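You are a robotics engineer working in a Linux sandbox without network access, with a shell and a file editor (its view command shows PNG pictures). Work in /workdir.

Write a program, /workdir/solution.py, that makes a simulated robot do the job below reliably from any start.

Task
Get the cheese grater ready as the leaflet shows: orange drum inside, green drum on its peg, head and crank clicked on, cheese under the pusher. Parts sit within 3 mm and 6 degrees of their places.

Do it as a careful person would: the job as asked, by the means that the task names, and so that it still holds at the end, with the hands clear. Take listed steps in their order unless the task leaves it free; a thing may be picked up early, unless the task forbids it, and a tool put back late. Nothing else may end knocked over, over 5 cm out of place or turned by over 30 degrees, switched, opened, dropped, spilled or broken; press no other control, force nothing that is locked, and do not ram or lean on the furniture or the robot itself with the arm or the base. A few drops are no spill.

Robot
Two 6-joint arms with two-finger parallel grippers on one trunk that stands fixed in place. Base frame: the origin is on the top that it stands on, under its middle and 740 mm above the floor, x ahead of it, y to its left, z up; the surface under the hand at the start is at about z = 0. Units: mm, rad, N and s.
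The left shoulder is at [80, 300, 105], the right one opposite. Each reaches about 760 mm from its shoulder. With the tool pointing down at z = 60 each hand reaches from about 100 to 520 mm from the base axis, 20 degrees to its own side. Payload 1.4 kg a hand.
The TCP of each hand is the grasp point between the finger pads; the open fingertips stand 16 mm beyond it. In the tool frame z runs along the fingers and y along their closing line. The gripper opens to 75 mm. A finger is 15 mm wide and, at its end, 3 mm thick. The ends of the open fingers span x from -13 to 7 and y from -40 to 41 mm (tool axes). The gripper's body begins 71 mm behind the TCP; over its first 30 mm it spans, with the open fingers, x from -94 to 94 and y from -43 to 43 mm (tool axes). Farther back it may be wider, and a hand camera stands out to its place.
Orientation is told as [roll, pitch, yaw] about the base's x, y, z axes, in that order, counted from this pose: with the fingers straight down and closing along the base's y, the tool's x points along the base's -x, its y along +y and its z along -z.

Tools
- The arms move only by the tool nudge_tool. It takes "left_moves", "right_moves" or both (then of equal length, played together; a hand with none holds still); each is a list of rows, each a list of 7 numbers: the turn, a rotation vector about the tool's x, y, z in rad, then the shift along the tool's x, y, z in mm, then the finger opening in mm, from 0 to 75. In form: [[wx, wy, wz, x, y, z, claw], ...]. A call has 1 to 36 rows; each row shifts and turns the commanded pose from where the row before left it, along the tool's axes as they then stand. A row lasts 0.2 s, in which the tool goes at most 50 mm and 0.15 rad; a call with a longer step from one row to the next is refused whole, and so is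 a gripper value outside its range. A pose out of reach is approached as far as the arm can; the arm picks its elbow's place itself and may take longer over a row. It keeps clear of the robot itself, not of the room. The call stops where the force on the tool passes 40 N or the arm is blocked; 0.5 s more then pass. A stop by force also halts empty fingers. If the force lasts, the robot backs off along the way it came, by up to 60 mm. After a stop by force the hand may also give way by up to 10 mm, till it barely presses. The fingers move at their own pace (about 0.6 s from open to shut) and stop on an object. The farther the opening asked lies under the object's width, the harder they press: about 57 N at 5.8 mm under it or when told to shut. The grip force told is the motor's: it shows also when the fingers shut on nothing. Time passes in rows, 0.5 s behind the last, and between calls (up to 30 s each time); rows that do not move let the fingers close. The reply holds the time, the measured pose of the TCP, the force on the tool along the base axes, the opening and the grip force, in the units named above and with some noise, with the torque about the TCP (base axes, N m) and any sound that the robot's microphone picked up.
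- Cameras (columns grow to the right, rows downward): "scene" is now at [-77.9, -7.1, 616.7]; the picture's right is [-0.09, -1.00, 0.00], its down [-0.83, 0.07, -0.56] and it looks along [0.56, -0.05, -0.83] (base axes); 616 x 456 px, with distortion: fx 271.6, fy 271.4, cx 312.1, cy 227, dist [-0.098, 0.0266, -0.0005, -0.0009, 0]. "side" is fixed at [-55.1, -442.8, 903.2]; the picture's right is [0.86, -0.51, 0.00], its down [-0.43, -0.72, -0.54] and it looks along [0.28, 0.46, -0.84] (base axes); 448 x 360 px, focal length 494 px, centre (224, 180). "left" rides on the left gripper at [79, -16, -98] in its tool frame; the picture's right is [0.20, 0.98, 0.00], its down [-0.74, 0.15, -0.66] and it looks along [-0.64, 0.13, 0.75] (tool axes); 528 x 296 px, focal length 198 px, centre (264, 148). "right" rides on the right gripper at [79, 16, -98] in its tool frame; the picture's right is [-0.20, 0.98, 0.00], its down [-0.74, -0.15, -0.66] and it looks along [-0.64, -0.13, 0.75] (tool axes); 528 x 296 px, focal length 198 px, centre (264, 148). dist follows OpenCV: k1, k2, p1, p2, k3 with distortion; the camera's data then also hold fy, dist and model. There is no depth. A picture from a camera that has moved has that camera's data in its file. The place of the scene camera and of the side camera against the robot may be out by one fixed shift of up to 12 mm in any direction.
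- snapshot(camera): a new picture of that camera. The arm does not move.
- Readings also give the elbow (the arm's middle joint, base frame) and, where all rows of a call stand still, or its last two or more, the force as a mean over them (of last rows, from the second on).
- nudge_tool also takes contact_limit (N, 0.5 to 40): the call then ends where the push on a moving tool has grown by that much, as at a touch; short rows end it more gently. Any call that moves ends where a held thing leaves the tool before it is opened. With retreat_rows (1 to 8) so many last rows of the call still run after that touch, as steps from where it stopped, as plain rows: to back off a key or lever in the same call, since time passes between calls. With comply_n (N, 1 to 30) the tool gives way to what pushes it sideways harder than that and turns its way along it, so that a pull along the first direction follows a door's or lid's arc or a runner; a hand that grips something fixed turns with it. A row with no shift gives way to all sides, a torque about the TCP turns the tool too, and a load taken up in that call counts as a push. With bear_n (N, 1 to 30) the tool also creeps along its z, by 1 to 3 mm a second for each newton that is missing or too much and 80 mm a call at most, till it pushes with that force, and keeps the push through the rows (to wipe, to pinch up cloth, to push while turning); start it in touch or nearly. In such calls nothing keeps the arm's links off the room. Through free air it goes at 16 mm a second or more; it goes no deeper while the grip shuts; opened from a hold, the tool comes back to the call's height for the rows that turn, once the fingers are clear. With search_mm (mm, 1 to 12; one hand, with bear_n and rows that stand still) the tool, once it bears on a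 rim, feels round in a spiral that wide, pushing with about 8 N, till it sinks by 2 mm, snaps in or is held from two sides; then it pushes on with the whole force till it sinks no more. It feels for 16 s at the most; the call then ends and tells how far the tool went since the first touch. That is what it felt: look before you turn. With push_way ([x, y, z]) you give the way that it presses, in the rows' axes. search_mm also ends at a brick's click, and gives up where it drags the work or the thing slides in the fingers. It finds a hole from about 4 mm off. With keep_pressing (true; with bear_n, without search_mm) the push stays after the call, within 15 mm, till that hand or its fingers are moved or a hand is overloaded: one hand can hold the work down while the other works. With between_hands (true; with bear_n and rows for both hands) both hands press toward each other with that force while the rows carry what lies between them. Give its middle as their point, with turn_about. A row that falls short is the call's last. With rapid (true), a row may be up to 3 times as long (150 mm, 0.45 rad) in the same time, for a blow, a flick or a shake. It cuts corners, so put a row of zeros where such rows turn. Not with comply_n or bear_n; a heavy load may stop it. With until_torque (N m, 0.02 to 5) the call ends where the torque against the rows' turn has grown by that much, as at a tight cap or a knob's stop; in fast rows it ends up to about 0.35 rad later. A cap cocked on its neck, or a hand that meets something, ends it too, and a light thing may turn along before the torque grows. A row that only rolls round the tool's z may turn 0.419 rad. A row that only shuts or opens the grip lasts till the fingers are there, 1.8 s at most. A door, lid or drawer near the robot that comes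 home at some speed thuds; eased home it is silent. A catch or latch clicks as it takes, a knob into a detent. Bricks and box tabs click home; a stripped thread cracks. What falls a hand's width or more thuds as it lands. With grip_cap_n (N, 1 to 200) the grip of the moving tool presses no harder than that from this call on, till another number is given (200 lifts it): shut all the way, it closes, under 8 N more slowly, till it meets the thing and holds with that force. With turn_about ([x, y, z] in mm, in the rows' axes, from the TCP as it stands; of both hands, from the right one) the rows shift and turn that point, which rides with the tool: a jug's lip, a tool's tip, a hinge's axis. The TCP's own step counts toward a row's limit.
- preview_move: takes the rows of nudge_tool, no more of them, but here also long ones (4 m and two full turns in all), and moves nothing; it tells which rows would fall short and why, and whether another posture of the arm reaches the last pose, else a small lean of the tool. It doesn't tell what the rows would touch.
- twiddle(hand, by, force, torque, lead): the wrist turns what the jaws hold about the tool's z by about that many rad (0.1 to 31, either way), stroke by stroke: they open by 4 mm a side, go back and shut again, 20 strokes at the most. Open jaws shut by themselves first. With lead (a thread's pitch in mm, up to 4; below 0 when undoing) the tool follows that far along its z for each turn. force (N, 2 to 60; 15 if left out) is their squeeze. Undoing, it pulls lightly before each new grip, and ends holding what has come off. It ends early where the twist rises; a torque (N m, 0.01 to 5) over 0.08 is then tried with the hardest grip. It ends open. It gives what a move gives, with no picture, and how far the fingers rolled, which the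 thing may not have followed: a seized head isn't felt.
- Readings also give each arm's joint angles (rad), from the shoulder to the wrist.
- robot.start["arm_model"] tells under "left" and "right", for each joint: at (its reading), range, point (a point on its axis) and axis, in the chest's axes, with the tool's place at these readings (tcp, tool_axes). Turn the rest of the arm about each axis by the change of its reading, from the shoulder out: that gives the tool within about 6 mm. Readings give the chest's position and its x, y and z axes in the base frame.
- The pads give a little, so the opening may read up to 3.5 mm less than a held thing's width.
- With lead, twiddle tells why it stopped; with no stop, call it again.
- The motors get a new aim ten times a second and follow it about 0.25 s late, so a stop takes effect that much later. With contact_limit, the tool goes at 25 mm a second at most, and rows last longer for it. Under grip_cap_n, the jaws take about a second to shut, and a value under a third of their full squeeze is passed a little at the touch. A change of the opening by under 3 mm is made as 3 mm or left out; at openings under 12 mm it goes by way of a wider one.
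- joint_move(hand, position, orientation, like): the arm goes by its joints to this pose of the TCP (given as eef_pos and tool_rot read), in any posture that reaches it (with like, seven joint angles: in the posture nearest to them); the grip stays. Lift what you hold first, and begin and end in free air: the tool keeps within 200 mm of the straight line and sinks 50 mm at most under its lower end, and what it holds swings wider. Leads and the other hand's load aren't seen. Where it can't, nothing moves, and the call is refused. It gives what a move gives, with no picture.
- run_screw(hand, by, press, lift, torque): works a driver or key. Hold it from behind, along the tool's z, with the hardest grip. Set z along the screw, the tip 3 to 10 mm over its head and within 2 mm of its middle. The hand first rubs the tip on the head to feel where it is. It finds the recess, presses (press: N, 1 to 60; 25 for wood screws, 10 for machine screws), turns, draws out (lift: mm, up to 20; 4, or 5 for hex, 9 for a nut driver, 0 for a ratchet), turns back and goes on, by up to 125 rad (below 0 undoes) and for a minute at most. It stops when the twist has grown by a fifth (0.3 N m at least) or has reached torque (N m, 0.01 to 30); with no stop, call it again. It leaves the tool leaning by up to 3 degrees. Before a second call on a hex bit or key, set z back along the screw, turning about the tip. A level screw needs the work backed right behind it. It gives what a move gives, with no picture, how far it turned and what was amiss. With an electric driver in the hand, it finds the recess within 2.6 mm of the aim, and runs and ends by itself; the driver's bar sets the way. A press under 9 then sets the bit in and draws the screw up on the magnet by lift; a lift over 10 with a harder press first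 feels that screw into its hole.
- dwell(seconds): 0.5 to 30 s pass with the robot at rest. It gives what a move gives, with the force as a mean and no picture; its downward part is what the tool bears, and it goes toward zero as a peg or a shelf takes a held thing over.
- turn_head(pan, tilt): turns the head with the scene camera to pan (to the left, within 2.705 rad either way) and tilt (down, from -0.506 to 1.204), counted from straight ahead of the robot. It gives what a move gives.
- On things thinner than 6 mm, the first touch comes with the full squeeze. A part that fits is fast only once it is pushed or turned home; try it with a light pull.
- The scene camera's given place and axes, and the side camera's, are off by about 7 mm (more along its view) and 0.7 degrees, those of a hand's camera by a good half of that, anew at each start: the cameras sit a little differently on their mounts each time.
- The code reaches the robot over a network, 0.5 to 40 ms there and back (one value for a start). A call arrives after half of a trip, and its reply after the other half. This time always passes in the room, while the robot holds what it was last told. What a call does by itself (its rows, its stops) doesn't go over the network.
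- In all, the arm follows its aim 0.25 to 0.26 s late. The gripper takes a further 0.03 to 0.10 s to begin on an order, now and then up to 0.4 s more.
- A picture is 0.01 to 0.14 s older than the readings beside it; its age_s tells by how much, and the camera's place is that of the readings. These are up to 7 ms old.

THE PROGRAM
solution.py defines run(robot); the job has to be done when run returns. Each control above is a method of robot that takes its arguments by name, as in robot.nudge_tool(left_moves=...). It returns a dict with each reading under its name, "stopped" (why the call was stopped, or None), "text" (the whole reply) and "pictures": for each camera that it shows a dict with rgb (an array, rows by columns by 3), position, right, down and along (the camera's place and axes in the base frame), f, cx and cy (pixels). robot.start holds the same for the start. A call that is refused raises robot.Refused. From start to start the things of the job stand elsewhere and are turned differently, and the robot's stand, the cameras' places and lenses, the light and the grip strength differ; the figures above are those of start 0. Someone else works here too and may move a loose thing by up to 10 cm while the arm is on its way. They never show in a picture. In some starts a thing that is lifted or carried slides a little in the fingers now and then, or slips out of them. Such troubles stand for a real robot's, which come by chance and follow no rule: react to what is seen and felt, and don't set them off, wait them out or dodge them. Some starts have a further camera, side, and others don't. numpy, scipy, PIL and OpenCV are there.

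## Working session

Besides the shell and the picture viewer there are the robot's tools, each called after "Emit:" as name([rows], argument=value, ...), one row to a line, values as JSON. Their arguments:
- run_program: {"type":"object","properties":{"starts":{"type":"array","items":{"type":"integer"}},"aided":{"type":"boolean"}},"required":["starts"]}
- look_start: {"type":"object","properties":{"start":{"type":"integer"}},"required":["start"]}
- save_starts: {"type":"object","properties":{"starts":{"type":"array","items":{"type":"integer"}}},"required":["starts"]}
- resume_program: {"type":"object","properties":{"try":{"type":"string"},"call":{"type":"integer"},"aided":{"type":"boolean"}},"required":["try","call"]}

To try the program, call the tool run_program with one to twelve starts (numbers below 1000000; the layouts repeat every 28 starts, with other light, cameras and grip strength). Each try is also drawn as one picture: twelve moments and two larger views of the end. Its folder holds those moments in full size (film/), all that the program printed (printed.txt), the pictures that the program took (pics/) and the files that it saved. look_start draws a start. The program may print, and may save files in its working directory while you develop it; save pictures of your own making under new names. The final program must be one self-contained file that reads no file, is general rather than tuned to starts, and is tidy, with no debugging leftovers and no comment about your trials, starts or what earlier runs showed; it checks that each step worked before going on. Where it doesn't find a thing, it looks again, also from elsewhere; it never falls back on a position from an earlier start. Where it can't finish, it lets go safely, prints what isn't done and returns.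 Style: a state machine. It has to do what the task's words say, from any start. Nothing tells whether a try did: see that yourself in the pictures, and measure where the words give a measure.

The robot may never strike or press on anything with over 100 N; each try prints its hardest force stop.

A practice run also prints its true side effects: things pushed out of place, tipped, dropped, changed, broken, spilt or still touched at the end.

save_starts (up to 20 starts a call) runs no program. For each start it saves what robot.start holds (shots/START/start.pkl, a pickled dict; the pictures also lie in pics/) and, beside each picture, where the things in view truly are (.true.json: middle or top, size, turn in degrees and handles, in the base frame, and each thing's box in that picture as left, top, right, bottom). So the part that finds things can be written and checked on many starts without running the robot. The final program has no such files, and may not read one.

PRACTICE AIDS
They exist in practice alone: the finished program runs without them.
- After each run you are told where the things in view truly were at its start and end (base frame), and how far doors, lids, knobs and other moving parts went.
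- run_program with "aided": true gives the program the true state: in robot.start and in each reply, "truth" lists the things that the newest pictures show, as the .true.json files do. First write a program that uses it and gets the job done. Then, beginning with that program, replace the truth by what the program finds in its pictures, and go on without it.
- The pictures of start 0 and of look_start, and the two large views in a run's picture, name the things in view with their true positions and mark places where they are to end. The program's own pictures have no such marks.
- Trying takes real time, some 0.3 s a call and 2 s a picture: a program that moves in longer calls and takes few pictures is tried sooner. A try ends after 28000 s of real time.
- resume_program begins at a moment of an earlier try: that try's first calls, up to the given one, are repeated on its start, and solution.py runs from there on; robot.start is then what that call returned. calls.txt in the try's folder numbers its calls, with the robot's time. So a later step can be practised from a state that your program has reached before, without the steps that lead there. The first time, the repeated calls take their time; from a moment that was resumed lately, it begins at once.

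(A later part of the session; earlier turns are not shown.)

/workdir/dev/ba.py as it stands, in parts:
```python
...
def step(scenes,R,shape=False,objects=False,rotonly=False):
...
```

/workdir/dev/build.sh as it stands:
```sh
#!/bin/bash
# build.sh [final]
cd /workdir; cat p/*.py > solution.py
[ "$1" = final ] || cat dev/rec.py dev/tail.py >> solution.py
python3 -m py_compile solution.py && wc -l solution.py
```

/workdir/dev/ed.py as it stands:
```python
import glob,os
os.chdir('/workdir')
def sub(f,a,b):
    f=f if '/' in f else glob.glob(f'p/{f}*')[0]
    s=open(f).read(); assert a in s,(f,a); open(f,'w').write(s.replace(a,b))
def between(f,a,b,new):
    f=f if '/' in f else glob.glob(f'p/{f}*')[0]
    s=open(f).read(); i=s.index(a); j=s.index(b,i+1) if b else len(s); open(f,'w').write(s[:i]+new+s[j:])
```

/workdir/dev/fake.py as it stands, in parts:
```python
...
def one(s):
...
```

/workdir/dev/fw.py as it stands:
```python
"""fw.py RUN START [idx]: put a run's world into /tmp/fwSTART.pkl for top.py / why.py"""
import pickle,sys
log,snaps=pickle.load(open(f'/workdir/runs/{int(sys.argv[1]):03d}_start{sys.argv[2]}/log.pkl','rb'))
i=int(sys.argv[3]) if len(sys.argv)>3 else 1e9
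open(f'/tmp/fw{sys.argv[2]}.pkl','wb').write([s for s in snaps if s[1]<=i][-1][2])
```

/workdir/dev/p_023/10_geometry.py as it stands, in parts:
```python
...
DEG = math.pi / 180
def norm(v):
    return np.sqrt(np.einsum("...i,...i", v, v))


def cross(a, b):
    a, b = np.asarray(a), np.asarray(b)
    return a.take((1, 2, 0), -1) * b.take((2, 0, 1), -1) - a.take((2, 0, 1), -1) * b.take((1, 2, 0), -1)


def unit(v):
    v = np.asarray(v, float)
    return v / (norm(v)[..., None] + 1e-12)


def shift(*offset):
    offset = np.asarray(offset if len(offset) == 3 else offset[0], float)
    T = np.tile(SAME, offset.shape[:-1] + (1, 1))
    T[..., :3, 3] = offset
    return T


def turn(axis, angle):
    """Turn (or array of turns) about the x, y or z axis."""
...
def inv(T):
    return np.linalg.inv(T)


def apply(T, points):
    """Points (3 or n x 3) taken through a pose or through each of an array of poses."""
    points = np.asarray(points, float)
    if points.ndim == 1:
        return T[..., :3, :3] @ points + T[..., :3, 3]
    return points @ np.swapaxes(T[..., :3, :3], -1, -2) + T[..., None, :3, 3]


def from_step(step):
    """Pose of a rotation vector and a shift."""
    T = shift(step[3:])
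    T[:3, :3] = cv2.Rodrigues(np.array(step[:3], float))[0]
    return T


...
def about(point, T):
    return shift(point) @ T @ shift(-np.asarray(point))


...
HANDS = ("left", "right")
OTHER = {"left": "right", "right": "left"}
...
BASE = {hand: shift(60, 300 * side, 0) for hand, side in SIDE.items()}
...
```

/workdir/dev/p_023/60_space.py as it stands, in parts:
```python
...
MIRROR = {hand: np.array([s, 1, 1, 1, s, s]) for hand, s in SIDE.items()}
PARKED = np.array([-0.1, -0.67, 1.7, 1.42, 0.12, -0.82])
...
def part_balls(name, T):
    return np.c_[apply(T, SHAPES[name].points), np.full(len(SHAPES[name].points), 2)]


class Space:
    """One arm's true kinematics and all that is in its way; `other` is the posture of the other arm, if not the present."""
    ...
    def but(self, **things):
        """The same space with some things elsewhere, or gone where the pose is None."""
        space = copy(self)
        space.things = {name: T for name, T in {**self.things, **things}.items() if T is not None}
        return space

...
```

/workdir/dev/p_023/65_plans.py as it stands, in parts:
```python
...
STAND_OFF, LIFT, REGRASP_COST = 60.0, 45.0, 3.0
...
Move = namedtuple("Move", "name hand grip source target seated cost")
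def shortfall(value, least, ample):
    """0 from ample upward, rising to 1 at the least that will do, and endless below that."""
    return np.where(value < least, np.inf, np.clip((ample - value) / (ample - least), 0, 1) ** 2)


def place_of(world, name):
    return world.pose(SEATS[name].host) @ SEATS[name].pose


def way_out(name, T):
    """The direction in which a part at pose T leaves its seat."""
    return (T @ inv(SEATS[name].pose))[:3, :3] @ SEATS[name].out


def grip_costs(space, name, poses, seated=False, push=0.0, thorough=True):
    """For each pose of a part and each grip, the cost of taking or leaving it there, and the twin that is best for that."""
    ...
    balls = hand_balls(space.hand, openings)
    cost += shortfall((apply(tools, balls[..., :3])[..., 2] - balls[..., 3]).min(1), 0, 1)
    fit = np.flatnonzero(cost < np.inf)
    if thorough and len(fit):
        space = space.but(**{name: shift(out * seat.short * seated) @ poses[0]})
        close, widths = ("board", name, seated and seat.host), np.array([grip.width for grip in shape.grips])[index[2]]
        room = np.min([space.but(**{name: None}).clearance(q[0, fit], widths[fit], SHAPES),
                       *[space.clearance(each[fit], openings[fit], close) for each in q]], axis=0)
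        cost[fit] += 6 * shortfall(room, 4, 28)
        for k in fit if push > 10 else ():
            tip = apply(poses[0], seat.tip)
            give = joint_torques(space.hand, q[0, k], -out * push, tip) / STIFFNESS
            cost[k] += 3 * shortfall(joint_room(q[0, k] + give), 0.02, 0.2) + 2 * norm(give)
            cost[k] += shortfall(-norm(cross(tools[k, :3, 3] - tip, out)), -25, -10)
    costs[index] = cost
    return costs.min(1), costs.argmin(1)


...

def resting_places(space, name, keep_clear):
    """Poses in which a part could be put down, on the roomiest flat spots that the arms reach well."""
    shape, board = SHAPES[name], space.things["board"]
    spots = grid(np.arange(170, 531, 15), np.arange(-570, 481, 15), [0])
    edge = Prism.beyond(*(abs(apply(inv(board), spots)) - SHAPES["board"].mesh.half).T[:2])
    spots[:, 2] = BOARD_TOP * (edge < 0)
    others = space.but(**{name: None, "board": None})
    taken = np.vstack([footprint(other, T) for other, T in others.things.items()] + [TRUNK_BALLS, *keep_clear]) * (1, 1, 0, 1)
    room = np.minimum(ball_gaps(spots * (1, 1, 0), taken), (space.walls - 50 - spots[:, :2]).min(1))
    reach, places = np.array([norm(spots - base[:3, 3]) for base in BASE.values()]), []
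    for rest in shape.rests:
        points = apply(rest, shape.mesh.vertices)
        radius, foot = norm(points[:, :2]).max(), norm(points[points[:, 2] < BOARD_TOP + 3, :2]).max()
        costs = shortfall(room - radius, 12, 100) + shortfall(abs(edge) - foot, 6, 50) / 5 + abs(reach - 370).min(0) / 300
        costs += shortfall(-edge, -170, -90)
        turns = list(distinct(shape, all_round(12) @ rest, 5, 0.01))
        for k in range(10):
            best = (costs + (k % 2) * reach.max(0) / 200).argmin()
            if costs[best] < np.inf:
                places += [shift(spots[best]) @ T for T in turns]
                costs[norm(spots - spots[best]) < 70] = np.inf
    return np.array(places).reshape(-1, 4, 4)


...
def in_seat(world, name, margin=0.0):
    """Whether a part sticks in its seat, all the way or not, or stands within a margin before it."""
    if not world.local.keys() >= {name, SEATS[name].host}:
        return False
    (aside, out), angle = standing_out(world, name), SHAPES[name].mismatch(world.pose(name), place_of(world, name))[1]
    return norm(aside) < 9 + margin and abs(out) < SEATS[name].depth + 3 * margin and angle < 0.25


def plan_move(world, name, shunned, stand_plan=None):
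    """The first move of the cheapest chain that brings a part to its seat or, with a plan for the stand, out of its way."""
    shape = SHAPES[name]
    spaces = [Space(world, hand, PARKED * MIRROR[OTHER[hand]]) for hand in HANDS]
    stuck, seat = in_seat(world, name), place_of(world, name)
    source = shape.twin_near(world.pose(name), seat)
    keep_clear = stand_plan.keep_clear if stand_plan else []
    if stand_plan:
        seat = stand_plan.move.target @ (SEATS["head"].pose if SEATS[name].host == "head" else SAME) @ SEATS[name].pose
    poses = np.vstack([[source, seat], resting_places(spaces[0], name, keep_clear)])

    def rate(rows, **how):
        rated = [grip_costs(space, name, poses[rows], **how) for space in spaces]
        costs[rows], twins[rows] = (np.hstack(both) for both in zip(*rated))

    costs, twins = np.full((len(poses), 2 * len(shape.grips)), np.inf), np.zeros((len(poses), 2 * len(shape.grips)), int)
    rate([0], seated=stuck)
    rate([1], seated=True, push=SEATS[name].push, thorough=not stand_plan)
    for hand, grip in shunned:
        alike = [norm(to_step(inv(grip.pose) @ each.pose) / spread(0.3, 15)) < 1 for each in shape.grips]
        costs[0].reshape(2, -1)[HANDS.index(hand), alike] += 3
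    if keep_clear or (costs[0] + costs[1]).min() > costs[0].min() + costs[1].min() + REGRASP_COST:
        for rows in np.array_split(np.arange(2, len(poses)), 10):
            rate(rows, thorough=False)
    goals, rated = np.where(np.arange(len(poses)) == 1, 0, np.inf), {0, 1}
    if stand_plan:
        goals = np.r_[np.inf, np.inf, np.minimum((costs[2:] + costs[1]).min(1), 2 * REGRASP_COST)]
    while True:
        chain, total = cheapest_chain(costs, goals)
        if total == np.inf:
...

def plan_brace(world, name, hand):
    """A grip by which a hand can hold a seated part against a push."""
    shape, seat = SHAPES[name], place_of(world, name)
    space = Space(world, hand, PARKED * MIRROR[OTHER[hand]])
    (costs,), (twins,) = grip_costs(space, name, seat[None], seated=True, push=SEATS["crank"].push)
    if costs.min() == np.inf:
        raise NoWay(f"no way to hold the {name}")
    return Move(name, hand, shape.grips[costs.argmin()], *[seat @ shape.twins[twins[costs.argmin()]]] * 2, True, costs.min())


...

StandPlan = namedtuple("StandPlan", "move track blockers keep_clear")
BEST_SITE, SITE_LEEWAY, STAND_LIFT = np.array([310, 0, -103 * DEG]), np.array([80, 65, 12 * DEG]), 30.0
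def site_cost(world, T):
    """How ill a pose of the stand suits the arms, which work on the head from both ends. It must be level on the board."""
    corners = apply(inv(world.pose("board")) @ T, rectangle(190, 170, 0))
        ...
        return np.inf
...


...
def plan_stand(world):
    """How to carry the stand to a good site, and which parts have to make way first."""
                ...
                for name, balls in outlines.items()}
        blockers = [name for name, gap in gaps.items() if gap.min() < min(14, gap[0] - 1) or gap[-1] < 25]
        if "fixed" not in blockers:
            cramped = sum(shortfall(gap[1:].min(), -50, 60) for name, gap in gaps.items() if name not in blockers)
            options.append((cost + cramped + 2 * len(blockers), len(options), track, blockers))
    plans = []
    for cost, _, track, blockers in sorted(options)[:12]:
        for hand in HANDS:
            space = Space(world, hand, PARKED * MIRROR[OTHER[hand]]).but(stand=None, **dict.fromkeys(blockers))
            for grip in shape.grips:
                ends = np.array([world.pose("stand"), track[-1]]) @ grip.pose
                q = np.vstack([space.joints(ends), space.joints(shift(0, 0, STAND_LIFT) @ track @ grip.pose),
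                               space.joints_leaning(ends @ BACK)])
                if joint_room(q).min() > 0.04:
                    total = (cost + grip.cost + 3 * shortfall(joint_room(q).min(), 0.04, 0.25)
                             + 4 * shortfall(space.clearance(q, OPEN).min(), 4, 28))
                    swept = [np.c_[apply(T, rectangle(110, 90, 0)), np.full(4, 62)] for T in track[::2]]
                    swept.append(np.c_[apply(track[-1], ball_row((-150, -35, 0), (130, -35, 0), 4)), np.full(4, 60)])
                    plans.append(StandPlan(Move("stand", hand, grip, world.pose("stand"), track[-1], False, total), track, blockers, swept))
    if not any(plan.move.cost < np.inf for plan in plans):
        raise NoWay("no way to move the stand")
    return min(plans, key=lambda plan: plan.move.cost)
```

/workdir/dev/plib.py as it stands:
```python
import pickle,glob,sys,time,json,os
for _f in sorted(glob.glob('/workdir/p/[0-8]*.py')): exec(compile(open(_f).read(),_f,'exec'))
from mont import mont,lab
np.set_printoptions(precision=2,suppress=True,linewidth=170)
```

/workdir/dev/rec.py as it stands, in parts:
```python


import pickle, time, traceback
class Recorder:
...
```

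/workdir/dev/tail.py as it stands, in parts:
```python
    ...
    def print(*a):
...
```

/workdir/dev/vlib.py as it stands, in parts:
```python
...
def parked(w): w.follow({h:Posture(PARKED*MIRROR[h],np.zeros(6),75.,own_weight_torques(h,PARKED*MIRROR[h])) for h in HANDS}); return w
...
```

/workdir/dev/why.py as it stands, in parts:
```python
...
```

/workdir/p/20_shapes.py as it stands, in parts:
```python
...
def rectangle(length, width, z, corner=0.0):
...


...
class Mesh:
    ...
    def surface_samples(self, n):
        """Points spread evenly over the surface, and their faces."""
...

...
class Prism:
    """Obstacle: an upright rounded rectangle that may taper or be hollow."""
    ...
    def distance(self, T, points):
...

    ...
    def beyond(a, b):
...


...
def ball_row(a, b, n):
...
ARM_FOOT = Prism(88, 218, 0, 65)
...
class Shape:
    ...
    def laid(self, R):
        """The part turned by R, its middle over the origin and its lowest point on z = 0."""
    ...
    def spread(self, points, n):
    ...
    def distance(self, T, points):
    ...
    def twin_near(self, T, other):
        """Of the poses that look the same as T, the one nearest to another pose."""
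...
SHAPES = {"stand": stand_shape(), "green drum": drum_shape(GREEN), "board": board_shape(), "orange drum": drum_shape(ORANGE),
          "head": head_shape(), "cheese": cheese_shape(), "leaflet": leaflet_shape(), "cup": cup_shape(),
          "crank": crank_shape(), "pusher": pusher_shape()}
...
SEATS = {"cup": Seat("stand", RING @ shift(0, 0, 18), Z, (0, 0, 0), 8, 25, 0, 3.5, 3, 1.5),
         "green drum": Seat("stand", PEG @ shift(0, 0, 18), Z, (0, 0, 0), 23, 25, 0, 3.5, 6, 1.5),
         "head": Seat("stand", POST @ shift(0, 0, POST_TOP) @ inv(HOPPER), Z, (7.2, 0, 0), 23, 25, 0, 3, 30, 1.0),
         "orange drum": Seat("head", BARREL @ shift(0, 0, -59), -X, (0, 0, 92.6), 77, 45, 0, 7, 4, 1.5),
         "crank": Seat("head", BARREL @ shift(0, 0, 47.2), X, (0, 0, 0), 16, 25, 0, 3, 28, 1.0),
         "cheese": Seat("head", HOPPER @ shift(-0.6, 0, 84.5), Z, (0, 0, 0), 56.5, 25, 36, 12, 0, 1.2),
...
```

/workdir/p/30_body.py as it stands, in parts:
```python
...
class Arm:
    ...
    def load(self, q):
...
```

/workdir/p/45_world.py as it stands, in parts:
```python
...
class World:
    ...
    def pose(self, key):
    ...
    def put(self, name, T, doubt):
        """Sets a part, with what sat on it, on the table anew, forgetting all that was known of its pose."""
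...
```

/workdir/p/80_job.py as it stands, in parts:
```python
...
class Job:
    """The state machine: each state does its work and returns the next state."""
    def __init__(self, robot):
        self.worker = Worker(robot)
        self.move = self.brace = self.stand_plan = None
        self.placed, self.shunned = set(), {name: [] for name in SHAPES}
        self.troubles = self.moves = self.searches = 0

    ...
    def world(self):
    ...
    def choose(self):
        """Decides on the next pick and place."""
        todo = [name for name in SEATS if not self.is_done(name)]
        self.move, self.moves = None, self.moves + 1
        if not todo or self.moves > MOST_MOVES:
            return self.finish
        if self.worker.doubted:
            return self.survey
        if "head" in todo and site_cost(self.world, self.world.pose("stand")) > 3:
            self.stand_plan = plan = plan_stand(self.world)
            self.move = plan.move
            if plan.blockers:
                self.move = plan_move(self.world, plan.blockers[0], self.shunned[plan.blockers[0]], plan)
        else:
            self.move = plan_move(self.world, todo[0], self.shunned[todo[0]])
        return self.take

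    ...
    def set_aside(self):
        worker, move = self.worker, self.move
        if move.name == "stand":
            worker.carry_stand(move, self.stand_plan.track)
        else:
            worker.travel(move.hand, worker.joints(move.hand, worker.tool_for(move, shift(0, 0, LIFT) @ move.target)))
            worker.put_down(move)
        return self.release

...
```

```bash
cd /workdir/dev; cat fake.py | head -80; grep -n "cheese\|^TAKE" ../runs/025_start1/trace.txt | cut -c1-200 | head -20; python3 - <<'EOF'
import json,glob
for s in range(28):
    th={}
    for f in glob.glob(f'/workdir/shots/{s}/pics/*.true.json'):
        for t in json.load(open(f))['things']: th[t['name']]=t
    print(s,[(n,t['centre'],t['yaw'],t['tilt']) for n,t in th.items() if 'tilt' in t and t['tilt'] not in (0,) ], [ (n,t.get('size')) for n,t in th.items() if 'board' in n][:2] if s<3 else '')
EOF
```

```text
"""offline test of planning: perfect robot, no vision"""
import plib
from vlib import *
from multiprocessing import Pool
import io,contextlib,traceback
LY=pickle.load(open('/workdir/dev/lying.pkl','rb'))
def truth(s):
    tr={}
    for f in glob.glob(f'/workdir/shots/{s}/**/*.true.json',recursive=True):
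        d=json.load(open(f)); d=d['things'] if isinstance(d,dict) else d
        for t in d:
            if t['name'] in TN: tr[TN[t['name']]]=t
    return tr
def world_of(s,fixed):
    tr=truth(s); w=World(fixed); rng=np.random.default_rng(s)
    for n,t in tr.items():
        T=tpose(n,t)
        if t['tilt']>45 and n!='cheese':
            sh=SHAPES[n]; k=1 if n!='head' else {8:2,19:1,26:1,20:3}[s]
            T=shift(*t['centre'][:2],0)@turn('z',t['yaw']*DEG if n!='orange drum' else rng.uniform(0,7))@sh.rests[k]
        if (s,n) in LY:
            T=np.eye(4); T[:3,:3]=LY[s,n]; T=shift(*t['centre'][:2],0)@SHAPES[n].laid(T)
            if t['centre'][2]-apply(T,SHAPES[n].mesh.centre)[2]>6: T[2,3]+=12
        w.put(n,T,spread(0,0))
    if 'leaflet' not in tr: w.put('leaflet',shift(600,tr['board']['centre'][1],0)@turn('z',-90*DEG),spread(0,0))
    w.walls=np.array(tr['board']['centre'][:2])+[400,600.]
    for h in HANDS: w.errors[w.slots[h,'zero']]=rng.normal(size=6)*ARM_ERRORS['zero']
    w.accepted=w.errors.copy(); return w
class R:
    def __init__(s,k): s.start=pickle.load(open(f'/workdir/shots/{k}/start.pkl','rb'))
def one(s):
    N=[0,0]
    def send(self,rows,**o):
        self.heard=''; N[0]+=1; N[1]+=max(map(len,rows.values()))
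        for h in rows:
            a=self.arms[h]; a.q=a.goal; a.width=a.claw or (j.brace if j.brace and j.brace.hand==h else j.move).grip.width
            if norm(a.force_now)>13.5: self.heard='snap'
    plib.MOST_TROUBLES=0; plib.MOST_MOVES=20
    Body.send=send; Observer.look=lambda *a:None; Body.pictures=lambda *a:[]
    def fe(fixed,p): w=world_of(s,fixed); w.follow(j.worker.postures()); return w
    plib.find_everything=fe
    out=io.StringIO(); t0=time.time(); j=Job(R(s)); tk=j.take
    def take():
        m=j.move; print(f"{m.name[:3]}{'' if m.seated else '~'}{m.hand[0].upper()}{m.cost:.0f}",end=' '); return tk()
    j.take=take
    with contextlib.redirect_stdout(out):
        try: j.run()
        except Exception: print(traceback.format_exc()[-900:])
    pickle.dump({**vars(j.world),'postures':{h:tuple(p) for h,p in j.world.postures.items()}},open(f'/tmp/fw{s}.pkl','wb'))
    return f'{s} {time.time()-t0:.0f}s {N} '+out.getvalue()
if __name__=='__main__':
    for t in Pool(2).imap(one,[int(a) for a in sys.argv[1:]] or range(28)): print(t,end='',flush=True)
8:  found cheese  err(-0.7 0.6 0.7) dyaw 0.1 tilt 25.1/26
15:TAKE [33] t=76 cpu=27 green drum right seated=False cost 0.2 w54 at(-3.0 0.0 60.2) z(0.3 0.4 -0.9)->(0.5 -0.1 -0.9) (416.2 41.1 11.2)->(485.0 -405.0 0.0)
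29:TAKE [53] t=129 cpu=30 stand right seated=False cost 3.8 w51 at(40.1 -35.3 78.0) z(0.0 0.0 -1.0)->(0.0 0.0 -1.0) (221.7 25.2 11.8)->(310.0 -26.0 12.0)
45:TAKE [78] t=165 cpu=33 cup left seated=True cost 0.0 w4 at(42.1 -1.6 50.7) z(0.3 0.0 -1.0)->(0.3 -0.1 -1.0) (401.0 157.3 13.3)->(283.8 31.8 32.2)
68:TAKE [111] t=204 cpu=37 green drum right seated=True cost 0.1 w54 at(-2.1 0.0 81.6) z(0.3 -0.1 -0.9)->(0.3 0.2 -0.9) (485.2 -406.3 -0.0)->(353.9 -68.1 31.0)
92:TAKE [145] t=246 cpu=43 head right seated=True cost 4.5 w45 at(9.1 0.0 120.7) z(-0.6 0.7 -0.3)->(0.2 0.9 -0.3) (224.2 233.3 13.4)->(268.1 -47.5 98.8)
146:TAKE [209] t=349 cpu=55 orange drum left seated=False cost 8.7 w54 at(-2.1 0.0 60.6) z(0.1 0.4 -0.9)->(0.3 -0.1 -0.9) (194.6 390.5 13.9)->(395.0 180.0 12.0)
159:TAKE [228] t=383 cpu=61 orange drum left seated=False cost 5.5 w54 at(-5.2 0.0 58.0) z(0.8 -0.4 -0.5)->(-0.0 0.5 -0.9) (394.8 178.9 13.2)->(260.0 375.5 41.3)
173:TAKE [248] t=415 cpu=63 orange drum left seated=True cost 2.2 w58 at(6.8 0.0 -1.2) z(0.2 -0.5 -0.8)->(0.6 -0.7 -0.4) (259.4 377.2 41.7)->(279.2 10.7 157.4)
207:TAKE [297] t=478 cpu=69 crank right seated=True cost 5.1 w26 at(-3.7 0.0 19.7) z(0.1 0.4 -0.9)->(0.2 0.9 -0.4) (446.5 -295.7 12.8)->(257.5 -93.7 157.5)
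272:!! choose: no way to grip and place the cheese
280:  [407] cheese 0.88/187 err(0.0 1.0 1.2) dyaw 1.4 tilt 25.5/25
284:!! choose: no way to grip and place the cheese
292:  [438] cheese 0.88/187 err(0.1 1.1 1.1) dyaw 1.3 tilt 25.4/25
296:!! choose: no way to grip and place the cheese
304:  [469] cheese 0.89/186 err(0.2 1.1 1.1) dyaw 1.2 tilt 25.3/25
308:!! choose: no way to grip and place the cheese
316:  [500] cheese 0.88/186 err(0.3 1.1 1.0) dyaw 1.1 tilt 25.2/25
320:!! choose: no way to grip and place the cheese
328:  [531] cheese 0.89/185 err(0.3 1.2 1.0) dyaw 1.0 tilt 25.1/25
0 [('coarse drum', [111.0, 163.0, 28.0], -92.0, 91), ('cheddar cube', [153.0, -139.0, 18.0], -12.0, 90)] [('short beech board', [720.0, 280.0, 12.0])]
1 [('grater stand', [220.0, 24.0, 64.0], 105.0, 2), ('cheddar cube', [175.0, -226.0, 24.0], -67.0, 26)] [('short beech board', [720.0, 280.0, 12.0]), ('long beech board', [900.0, 350.0, 12.0])]
2 [('food pusher', [135.0, 46.0, 21.0], -83.0, 85)] [('short beech board', [720.0, 280.0, 12.0])]
3 [('grater stand', [213.0, -110.0, 64.0], 13.0, 1)] 
4 [('grater stand', [181.0, -105.0, 63.0], 106.0, 6)] 
5 [('grater stand', [206.0, -83.0, 64.0], 0.0, 2)] 
6 [('grater stand', [206.0, -90.0, 64.0], 96.0, 3), ('coarse drum', [107.0, 161.0, 27.0], -104.0, 91)] 
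7 [('grater stand', [152.0, -135.0, 63.0], 3.0, 2)] 
8 [('cheddar cube', [289.0, -538.0, 25.0], -140.0, 18), ('grater head', [537.0, 148.0, 43.0], 116.0, 90)] 
9 [('grater stand', [204.0, -89.0, 64.0], -4.0, 2), ('coarse drum', [324.0, 402.0, 28.0], 171.0, 91), ('food pusher', [145.0, 270.0, 21.0], -153.0, 85)] 
10 [('grater stand', [230.0, -100.0, 66.0], -121.0, 3)] 
11 [] 
12 [('grater stand', [191.0, -60.0, 63.0], 173.0, 6), ('food pusher', [410.0, 485.0, 21.0], 163.0, 85)] 
13 [('food pusher', [416.0, 279.0, 21.0], -3.0, 85)] 
14 [('coarse drum', [560.0, 329.0, 28.0], -78.0, 91)] 
15 [('grater stand', [197.0, 2.0, 63.0], -5.0, 3)] 
16 [('coarse drum', [205.0, 308.0, 28.0], -159.0, 91), ('food pusher', [343.0, 276.0, 21.0], 161.0, 85), ('grater crank', [192.0, -383.0, 34.0], -178.0, 15)] 
17 [('food pusher', [139.0, 144.0, 24.0], 42.0, 85)] 
18 [] 
19 [('grater head', [211.0, 302.0, 43.0], -7.0, 90)] 
20 [('grater stand', [217.0, -74.0, 64.0], -99.0, 2), ('cheddar cube', [176.0, -233.0, 25.0], -44.0, 18), ('grater head', [102.0, 128.0, 34.0], 87.0, 81)] 
21 [('coarse drum', [177.0, 409.0, 28.0], -145.0, 91)] 
22 [('grater stand', [203.0, 30.0, 64.0], -79.0, 3), ('coarse drum', [165.0, 512.0, 28.0], 10.0, 91)] 
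23 [] 
24 [('grater crank', [286.0, -529.0, 35.0], -104.0, 16)] 
25 [('grater stand', [189.0, -53.0, 63.0], -16.0, 3), ('coarse drum', [552.0, 293.0, 28.0], 94.0, 91)] 
26 [('food pusher', [535.0, 232.0, 21.0], -56.0, 85), ('grater head', [352.0, 384.0, 43.0], 37.0, 90)] 
27 [('food pusher', [304.0, 223.0, 21.0], 24.0, 85)] 
```

```bash
cd /workdir/dev; export OMP_NUM_THREADS=1; python3 fw.py 25 1 33; python3 why.py 1 cheese; python3 fw.py 25 1; python3 why.py 1 cheese; python3 top.py 1
```

```text
right 1 [-0.23 -0.11 -0.97] [0.4  0.15 0.2 ] [19.54 34.19 24.65] 1.530841995083564
right 0 [-0.07 -0.04 -1.  ] [0.49 0.24 0.29] [10.24 25.69 19.92] 3.488750024655305
right 10 [-0.23 -0.11 -0.97] [0.37 0.12 0.17] [ 9.13 26.65 16.7 ] 4.863337327842703
right 2 [-0.38 -0.17 -0.91] [0.3  0.06 0.11] [30.97 34.84 29.25] 2.5672697246566716
right 11 [-0.38 -0.17 -0.91] [0.28 0.05 0.09] [20.19 33.09 21.32] 3.8317851712605204
right 9 [-0.07 -0.04 -1.  ] [0.44 0.19 0.25] [ 1.54 18.27 14.32] inf
right 1 [ 0.05  0.71 -0.7 ] [0.43 0.23 0.3 ] [1.39 2.26 3.74] 1.530841995083564
right 0 [ 0.15  0.6  -0.79] [0.36 0.23 0.33] [ 8.2  -3.2  -3.61] 3.488750024655305
right 9 [-0.07 -0.05 -1.  ] [0.44 0.19 0.24] [ 2.92 19.65 15.12] inf
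right 1 [ 0.06  0.71 -0.71] [0.43 0.22 0.3 ] [8.26 2.24 2.74] inf
right 2 [-0.38 -0.18 -0.91] [0.29 0.06 0.11] [-2.76  4.67  2.04] inf
right 10 [-0.23 -0.12 -0.97] [0.36 0.12 0.17] [-2.79 14.15 17.67] inf
right 0 [ 0.15  0.59 -0.79] [0.35 0.23 0.32] [ 7.02 -4.75 -4.48] inf
right 11 [-0.38 -0.18 -0.91] [0.28 0.04 0.09] [-5.13 12.08  2.48] inf
right 0 [-0.07 -0.05 -1.  ] [0.49 0.23 0.29] [-6.74 15.99 19.87] inf
right 10 [ 0.06  0.71 -0.71] [0.4  0.16 0.23] [ 4.74 -3.29 -7.73] inf
```

View /workdir/dev/v.png

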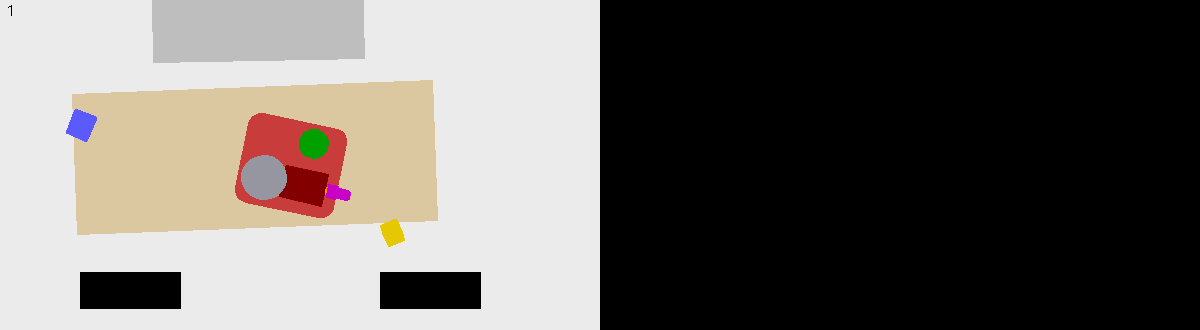

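```bash
cd /workdir/dev; cat > e.py <<'EOF'
from ed import *
sub('65','''def way_out(name, T):''','''def final_place(name, site):
    """A part's pose in the finished grater, with the stand at a site."""
    return site if name == "stand" else final_place(SEATS[name].host, site) @ SEATS[name].pose


def lone_space(world, hand):
    """The space of an arm while the other one is parked."""
    return Space(world, hand, PARKED * MIRROR[OTHER[hand]])


def way_out(name, T):''')
sub('65','''        cost[fit] += 6 * shortfall(room, 4, 28)
''','''        cost[fit] += 8 * shortfall(room, 0, 28) + 20 * shortfall(room, 0, 6)
''')
between('65','def plan_move(','    def rate(rows','''def plan_move(world, name, shunned, track=()):
    """The first move of the cheapest chain that brings a part to its seat or, given the stand's track, out of the way."""
    shape, spaces, aside = SHAPES[name], [lone_space(world, hand) for hand in HANDS], len(track) > 0
    seat = final_place(name, track[-1]) if aside else place_of(world, name)
    poses = np.vstack([[shape.twin_near(world.pose(name), seat), seat], resting_places(spaces[0], name, track)])

''')
sub('65','rate([0], seated=stuck)','rate([0], seated=in_seat(world, name))')
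sub('65','thorough=not stand_plan)','thorough=not aside)')
sub('65','    if keep_clear or (','    if aside or (')
sub('65','''    if stand_plan:
        goals''','''    if aside:
        goals''')
sub('65','''def resting_places(space, name, keep_clear):
    """Poses in which a part could be put down, on the roomiest flat spots that the arms reach well."""
    shape, board = SHAPES[name], space.things["board"]
''','''def resting_places(space, name, track):
    """Poses in which a part could be put down, on the roomiest flat spots that the arms reach well.

    They are clear of the stand's track and of the room that the hands need at its end.
    """
    shape, board = SHAPES[name], space.things["board"]
    keep_clear = [np.c_[apply(T, rectangle(110, 90, 0)), np.full(4, 62)] for T in track[::2]]
    keep_clear += [np.c_[apply(T, ball_row((-150, -35, 0), (130, -35, 0), 4)), np.full(4, 60)] for T in track[-1:]]
''')
sub('65','''    space = Space(world, hand, PARKED * MIRROR[OTHER[hand]])
    (costs,), (twins,) = grip_costs(space, name''','''    (costs,), (twins,) = grip_costs(lone_space(world, hand), name''')
sub('65','Space(world, hand, PARKED * MIRROR[OTHER[hand]]).but(stand','lone_space(world, hand).but(stand')
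sub('65','"move track blockers keep_clear"','"move track blockers"')
between('65','                    swept = [','    if not any(plan.move','''                    plans.append(StandPlan(Move("stand", hand, grip, world.pose("stand"), track[-1], False, total), track, blockers))
''')
sub('65','''def plan_brace(''','''def hemmed_in(world, todo, site):
    """The parts that will be hard to grip once the grater has grown, at a site, up to their step."""
    spaces, built = [lone_space(world, hand) for hand in HANDS], {"stand": site}
    for name in todo:
        now, later = (min(grip_costs(space.but(**things), name, world.pose(name)[None])[0].min() for space in spaces)
                      for things in ({}, built))
        if later > now + REGRASP_COST and not in_seat(world, name):
            yield name
        built[name] = final_place(name, site)


def plan_or_make_room(world, name, shunned, track=()):
    """A move for a part or, where there is none, one that takes a loose neighbour away from it."""
    try:
        return plan_move(world, name, shunned[name], track)
    except NoWay:
        gaps = {other: SHAPES[name].distance(world.pose(name), part_balls(other, world.pose(other))[:, :3]).min()
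                for other in SEATS if other != name and not in_seat(world, other)}
        for other in sorted((other for other in gaps if gaps[other] < 120), key=gaps.get):
            with suppress(NoWay):
                return plan_move(world, other, shunned[other], [world.pose(name), *(track if len(track) else [world.pose("stand")])])
        raise


def plan_brace(''')
between('80','''        if "head" in todo and site_cost''','''        return self.take''','''        plan = StandPlan(None, [self.world.pose("stand")], [])
        if "head" in todo and site_cost(self.world, self.world.pose("stand")) > 3:
            plan = plan_stand(self.world)
        self.move, self.track = plan.move, plan.track
        in_the_way = plan.blockers or list(hemmed_in(self.world, todo, plan.track[-1]))
        if in_the_way:
            self.move = plan_or_make_room(self.world, in_the_way[0], self.shunned, plan.track)
        elif not plan.move:
            self.move = plan_or_make_room(self.world, todo[0], self.shunned)
''')
sub('80','self.move = self.brace = self.stand_plan = None','self.move = self.brace = self.track = None')
sub('80','self.stand_plan.track','self.track')
EOF
python3 e.py; export OMP_NUM_THREADS=1; time python3 fake.py | cut -c1-170
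```

```text
0 18s [195, 1796] sta~R4 cupR0 greR0 heaL1 oraL4 cra~R9 craR7 cheL2 pus~L4 pusL0 The grater is ready.
1 27s [222, 2102] gre~R0 che~R2 sta~R3 cupL0 greR0 heaR2 ora~L9 ora~R6 oraL1 craR4 cheR2 pusL1 The grater is ready.
2 29s [243, 2355] hea~R1 cup~L0 sta~R2 cupL0 greR0 heaR1 ora~R6 oraL1 craR3 cheR2 pus~R10 pus~R4 pusR0 The grater is ready.
3 27s [220, 2190] hea~R0 cup~L0 sta~R0 cupL0 greR0 heaR1 ora~R6 oraL3 craR4 cheR2 pusR1 The grater is ready.
4 27s [214, 2109] hea~R0 cup~L0 sta~R2 cupL0 greR0 heaR1 ora~R7 oraL3 craR4 cheR2 pusL0 The grater is ready.
5 32s [217, 2150] hea~R0 sta~R1 cupL0 greR0 heaR1 ora~R9 ora~L5 oraL1 cra~R9 craR7 cheR2 pusL1 The grater is ready.
6 23s [213, 2145] hea~R1 cup~L0 sta~R2 cupL0 greR0 heaR1 ora~R6 oraL1 craR3 cheR2 pusL0 The grater is ready.
7 28s [236, 2279] cup~R0 pus~L1 sta~R2 cupR0 greR0 hea~R5 heaL1 ora~R9 oraL3 cra~R9 craR7 cheL4 pusL0 The grater is ready.
8 32s [225, 2238] cup~R0 pus~R0 sta~R1 cupR0 greR0 hea~L8 heaR2 ora~R5 oraL2 craR4 cheR2 pusR0 The grater is ready.
9 17s [187, 1833] sta~R4 cupL0 greR0 heaL1 oraL2 craR4 cheR2 pus~L15 pusL3 The grater is ready.
10 24s [208, 2028] sta~R2 cupL0 greR0 hea~L5 heaL1 ora~L7 oraL2 cra~R9 craR7 cheR2 pusL1 The grater is ready.
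11 27s [224, 2151] hea~R0 cup~L0 sta~R4 cupL0 greR0 heaR1 ora~L10 ora~L5 oraL1 craR4 cheR2 pusL0 The grater is ready.
12 29s [231, 2078] hea~L0 cup~L0 sta~R2 cupL0 greR0 heaL1 ora~L8 ora~L5 oraL1 craR5 cheR2 pus~L5 pusL1 The grater is ready.
13 30s [213, 2116] hea~R1 cup~R0 sta~R1 cupR0 greR0 heaR1 ora~R8 oraL3 craR4 cheR2 pusL1 The grater is ready.
14 21s [198, 1897] hea~R0 sta~R2 cupL0 greR0 heaR1 oraL1 cra~R9 craR6 cheR2 pusL1 The grater is ready.
15 25s [204, 1978] gre~R0 sta~R1 cupL0 greR0 heaR4 ora~R6 oraL3 craR3 cheL2 pusL1 The grater is ready.
16 20s [188, 1906] cup~R0 sta~R3 cupR0 greR0 heaL2 oraL4 craR5 cheR2 pusL2 The grater is ready.
17 26s [200, 2017] cupL0 greR0 heaR1 ora~R10 ora~R6 oraL1 craR6 cheR3 pus~R8 pusR3 The grater is ready.
18 28s [224, 2122] cup~R0 sta~R1 cupR0 greR0 hea~R5 heaL1 ora~L9 ora~L5 oraL1 craR4 cheR2 pusL0 The grater is ready.
19 34s [224, 2204] cup~R0 sta~R1 cupR0 greR0 hea~L14 heaL5 ora~R7 oraL2 cra~R9 craR7 cheR2 pusL0 The grater is ready.
20 22s [185, 1823] sta~R1 cupL0 greR0 heaL6 ora~L6 oraL3 craR3 cheR2 pusL0 The grater is ready.
21 22s [201, 1957] sta~R2 cupL0 greR0 hea~L5 heaL1 ora~L7 oraL2 craR4 cheR2 pusL1 The grater is ready.
22 21s [211, 1934] sta~L2 cupL0 greR0 heaL1 ora~L5 oraL1 cra~R8 craR6 cheR2 pus~L4 pusR0 The grater is ready.
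23 28s [227, 2152] hea~R1 cup~R0 sta~R3 cupR0 greR0 heaR1 ora~R5 oraL2 craR5 cheR2 pus~L4 pusL1 The grater is ready.
24 37s [223, 2257] hea~R0 cup~R0 sta~R2 cupR0 greR0 heaR1 ora~R5 oraL1 cra~R9 craR6 cheR2 pusL1 The grater is ready.
25 21s [209, 1962] sta~R2 cupL0 greR0 hea~L5 heaL1 oraL1 cra~R8 craR7 cheR2 pus~L4 pusL0 The grater is ready.
26 33s [237, 2248] cup~L0 sta~R1 cupL0 greR0 hea~L15 hea~L5 heaL1 ora~R5 oraL2 craR3 cheR2 pus~L4 pusL1 The grater is ready.
27 34s [252, 2404] ora~R1 cup~L0 sta~R3 cupL0 greR0 hea~L4 heaR1 ora~R6 oraL2 cra~R9 craR7 cheR2 pus~L8 pusL1 The grater is ready.
real	6m19.110s
user	12m8.861s
sys	0m8.806s
```

```bash
cd /workdir/dev; cat > fake2.py <<'EOF'
"""planner test on shuffled layouts with a mover: fake2.py from to"""
import fake
from fake import *
base=fake.world_of
def settle(w,n,T):
    """put on table or board, leaning if on the edge; None if it collides"""
    sh=SHAPES[n]; B=w.pose('board'); c=apply(T,sh.mesh.centre); T=shift(*c[:2],0)@sh.laid(shift(-T[:3,3])@T)
    P=np.vstack([sh.mesh.vertices,sh.mesh.surface_samples(300)[0]])
    e=lambda p:Prism.beyond(*(abs(apply(inv(B),np.atleast_2d(p)))-SHAPES['board'].mesh.half).T[:2])
    Q=apply(T,P)
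    if e(c)[0]<-4: T=shift(0,0,12)@T
    elif (e(Q[Q[:,2]<12])<0).any():
        if n not in('cheese','crank','pusher'): return
        g=unit([e(c+X)[0]-e(c)[0],e(c+Y)[0]-e(c)[0],0])
        for a in range(0,30):
            T2=about(c,from_step([*(cross(Z,g)*a*DEG),0,0,0]))@T; Q=apply(T2,P); T2=shift(0,0,-Q[:,2].min())@T2; Q=apply(T2,P)
            if not (e(Q[Q[:,2]<11.5])<0).any(): break
        else: return
        T=T2
    Q=apply(T,P)
    for o in w.local:
        if o not in(n,'board') and SHAPES[o].distance(w.pose(o),Q).min()<10: return
    if (Q[:,:2]>w.walls-15).any() or Q[:,0].min()<50 or ARM_FOOT.distance(BASE['left'],np.c_[Q[:,0],abs(Q[:,1]),Q[:,2]]).min()<-4 or norm(Q[:,:2]).min()<70 or Q[:,1].min()<-590: return
    return T
def world_of(seed,fixed):
    rng=np.random.default_rng(seed); w=base(seed%28,fixed)
    for n in SEATS: w.local.pop(n)
    D=shift(*rng.uniform(-1,1,2)*(15,40),0)
    for n in w.local: w.local[n]=D@w.local[n]
    w.walls+=D[:2,3]; w.local['stand']=about(w.local['stand'][:3,3],turn('z',rng.uniform(0,7)))@w.local['stand']
    for n in sorted(SEATS,key=lambda n:-SHAPES[n].mesh.radius):
        T=None
        while T is None:
            o=base(int(rng.integers(28)),fixed); T=w.pose('board')@inv(SHAPES['board'].twin_near(o.pose('board'),w.pose('board')))@o.pose(n)
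            sh=SHAPES[n]; r=max([*sh.rests,*( [sh.rests[k]@t for k in range(len(sh.rests)) for t in sh.twins])],key=lambda r:r[2,:3]@T[2,:3])
            c=apply(T,sh.mesh.centre)
            T=settle(w,n,shift(*(c[:2]+rng.uniform(-40,40,2)),0)@turn('z',rng.uniform(0,7))@r)
        w.put(n,T,spread(0,0))
    return w
def one2(seed):
    fake.world_of=lambda s,f: world_of(seed,f); rng=np.random.default_rng(seed+1); victim=[list(SEATS)[rng.integers(7)]]
    def choose(j):
        nx=ch(j)
        if j.move and j.move.name in victim:
            n=victim.pop(); w=j.world
            for _ in range(50):
                T=settle(w,n,shift(apply(turn('z',rng.uniform(0,7)),X*rng.uniform(45,100)))@w.pose(n))
                if T is not None and abs(T[2,3]-w.pose(n)[2,3])<1: w.put(n,T,spread(0,0)); print('*',end=''); return ch(j)
        return nx
    Job.choose=choose; t=fake.one(seed%28); os.rename(f'/tmp/fw{seed%28}.pkl',f'/tmp/fw{seed}.pkl')
    return f'{seed}: '+t
ch=Job.choose
if __name__=='__main__':
    a=[int(a) for a in sys.argv[1:]]
    for t in Pool(int(os.environ.get('J',2))).imap(one2,range(*a) if len(a)==2 else a): print(t,end='',flush=True)
EOF
export OMP_NUM_THREADS=1; nohup python3 fake2.py 100 260 > f2.out 2>&1 &
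sleep 100; cat f2.out | cut -c1-170; cd ..; bash dev/build.sh
```

```text
100: 16 30s [214, 2130] *cup~L0 sta~R2 cupL0 greR0 hea~L5 heaL1 ora~R6 oraL1 craR4 cheR2 pusL0 The grater is ready.
101: 17 32s [210, 2011] gre~R0 sta~R3 cupL0 greR0 heaL1 *ora~R32 ora~R6 oraL2 craR4 cheR2 pusL0 The grater is ready.
102: 18 42s [227, 2209] pus~L1 sta~R2 cupL0 greR0 hea~L16 heaR2 *ora~L10 ora~R6 oraL1 craR4 cheR8 pusR2 The grater is ready.
103: 19 32s [232, 2321] hea~R1 cup~L0 sta~R1 cupL0 greR0 heaR1 ora~R7 oraL2 *craR4 cheR2 pus~L4 pusR0 The grater is ready.
104: 20 31s [220, 2068] hea~L0 cup~L0 sta~R2 cupL0 *greR0 heaL1 ora~L9 ora~L5 oraL1 craR5 cheR2 pusL0 The grater is ready.
105: 21 27s [197, 1940] sta~L3 cupL0 greR0 heaL1 *ora~R5 oraL2 craR3 cheR2 pus~L5 pusL1 The grater is ready.
2187 solution.py
```

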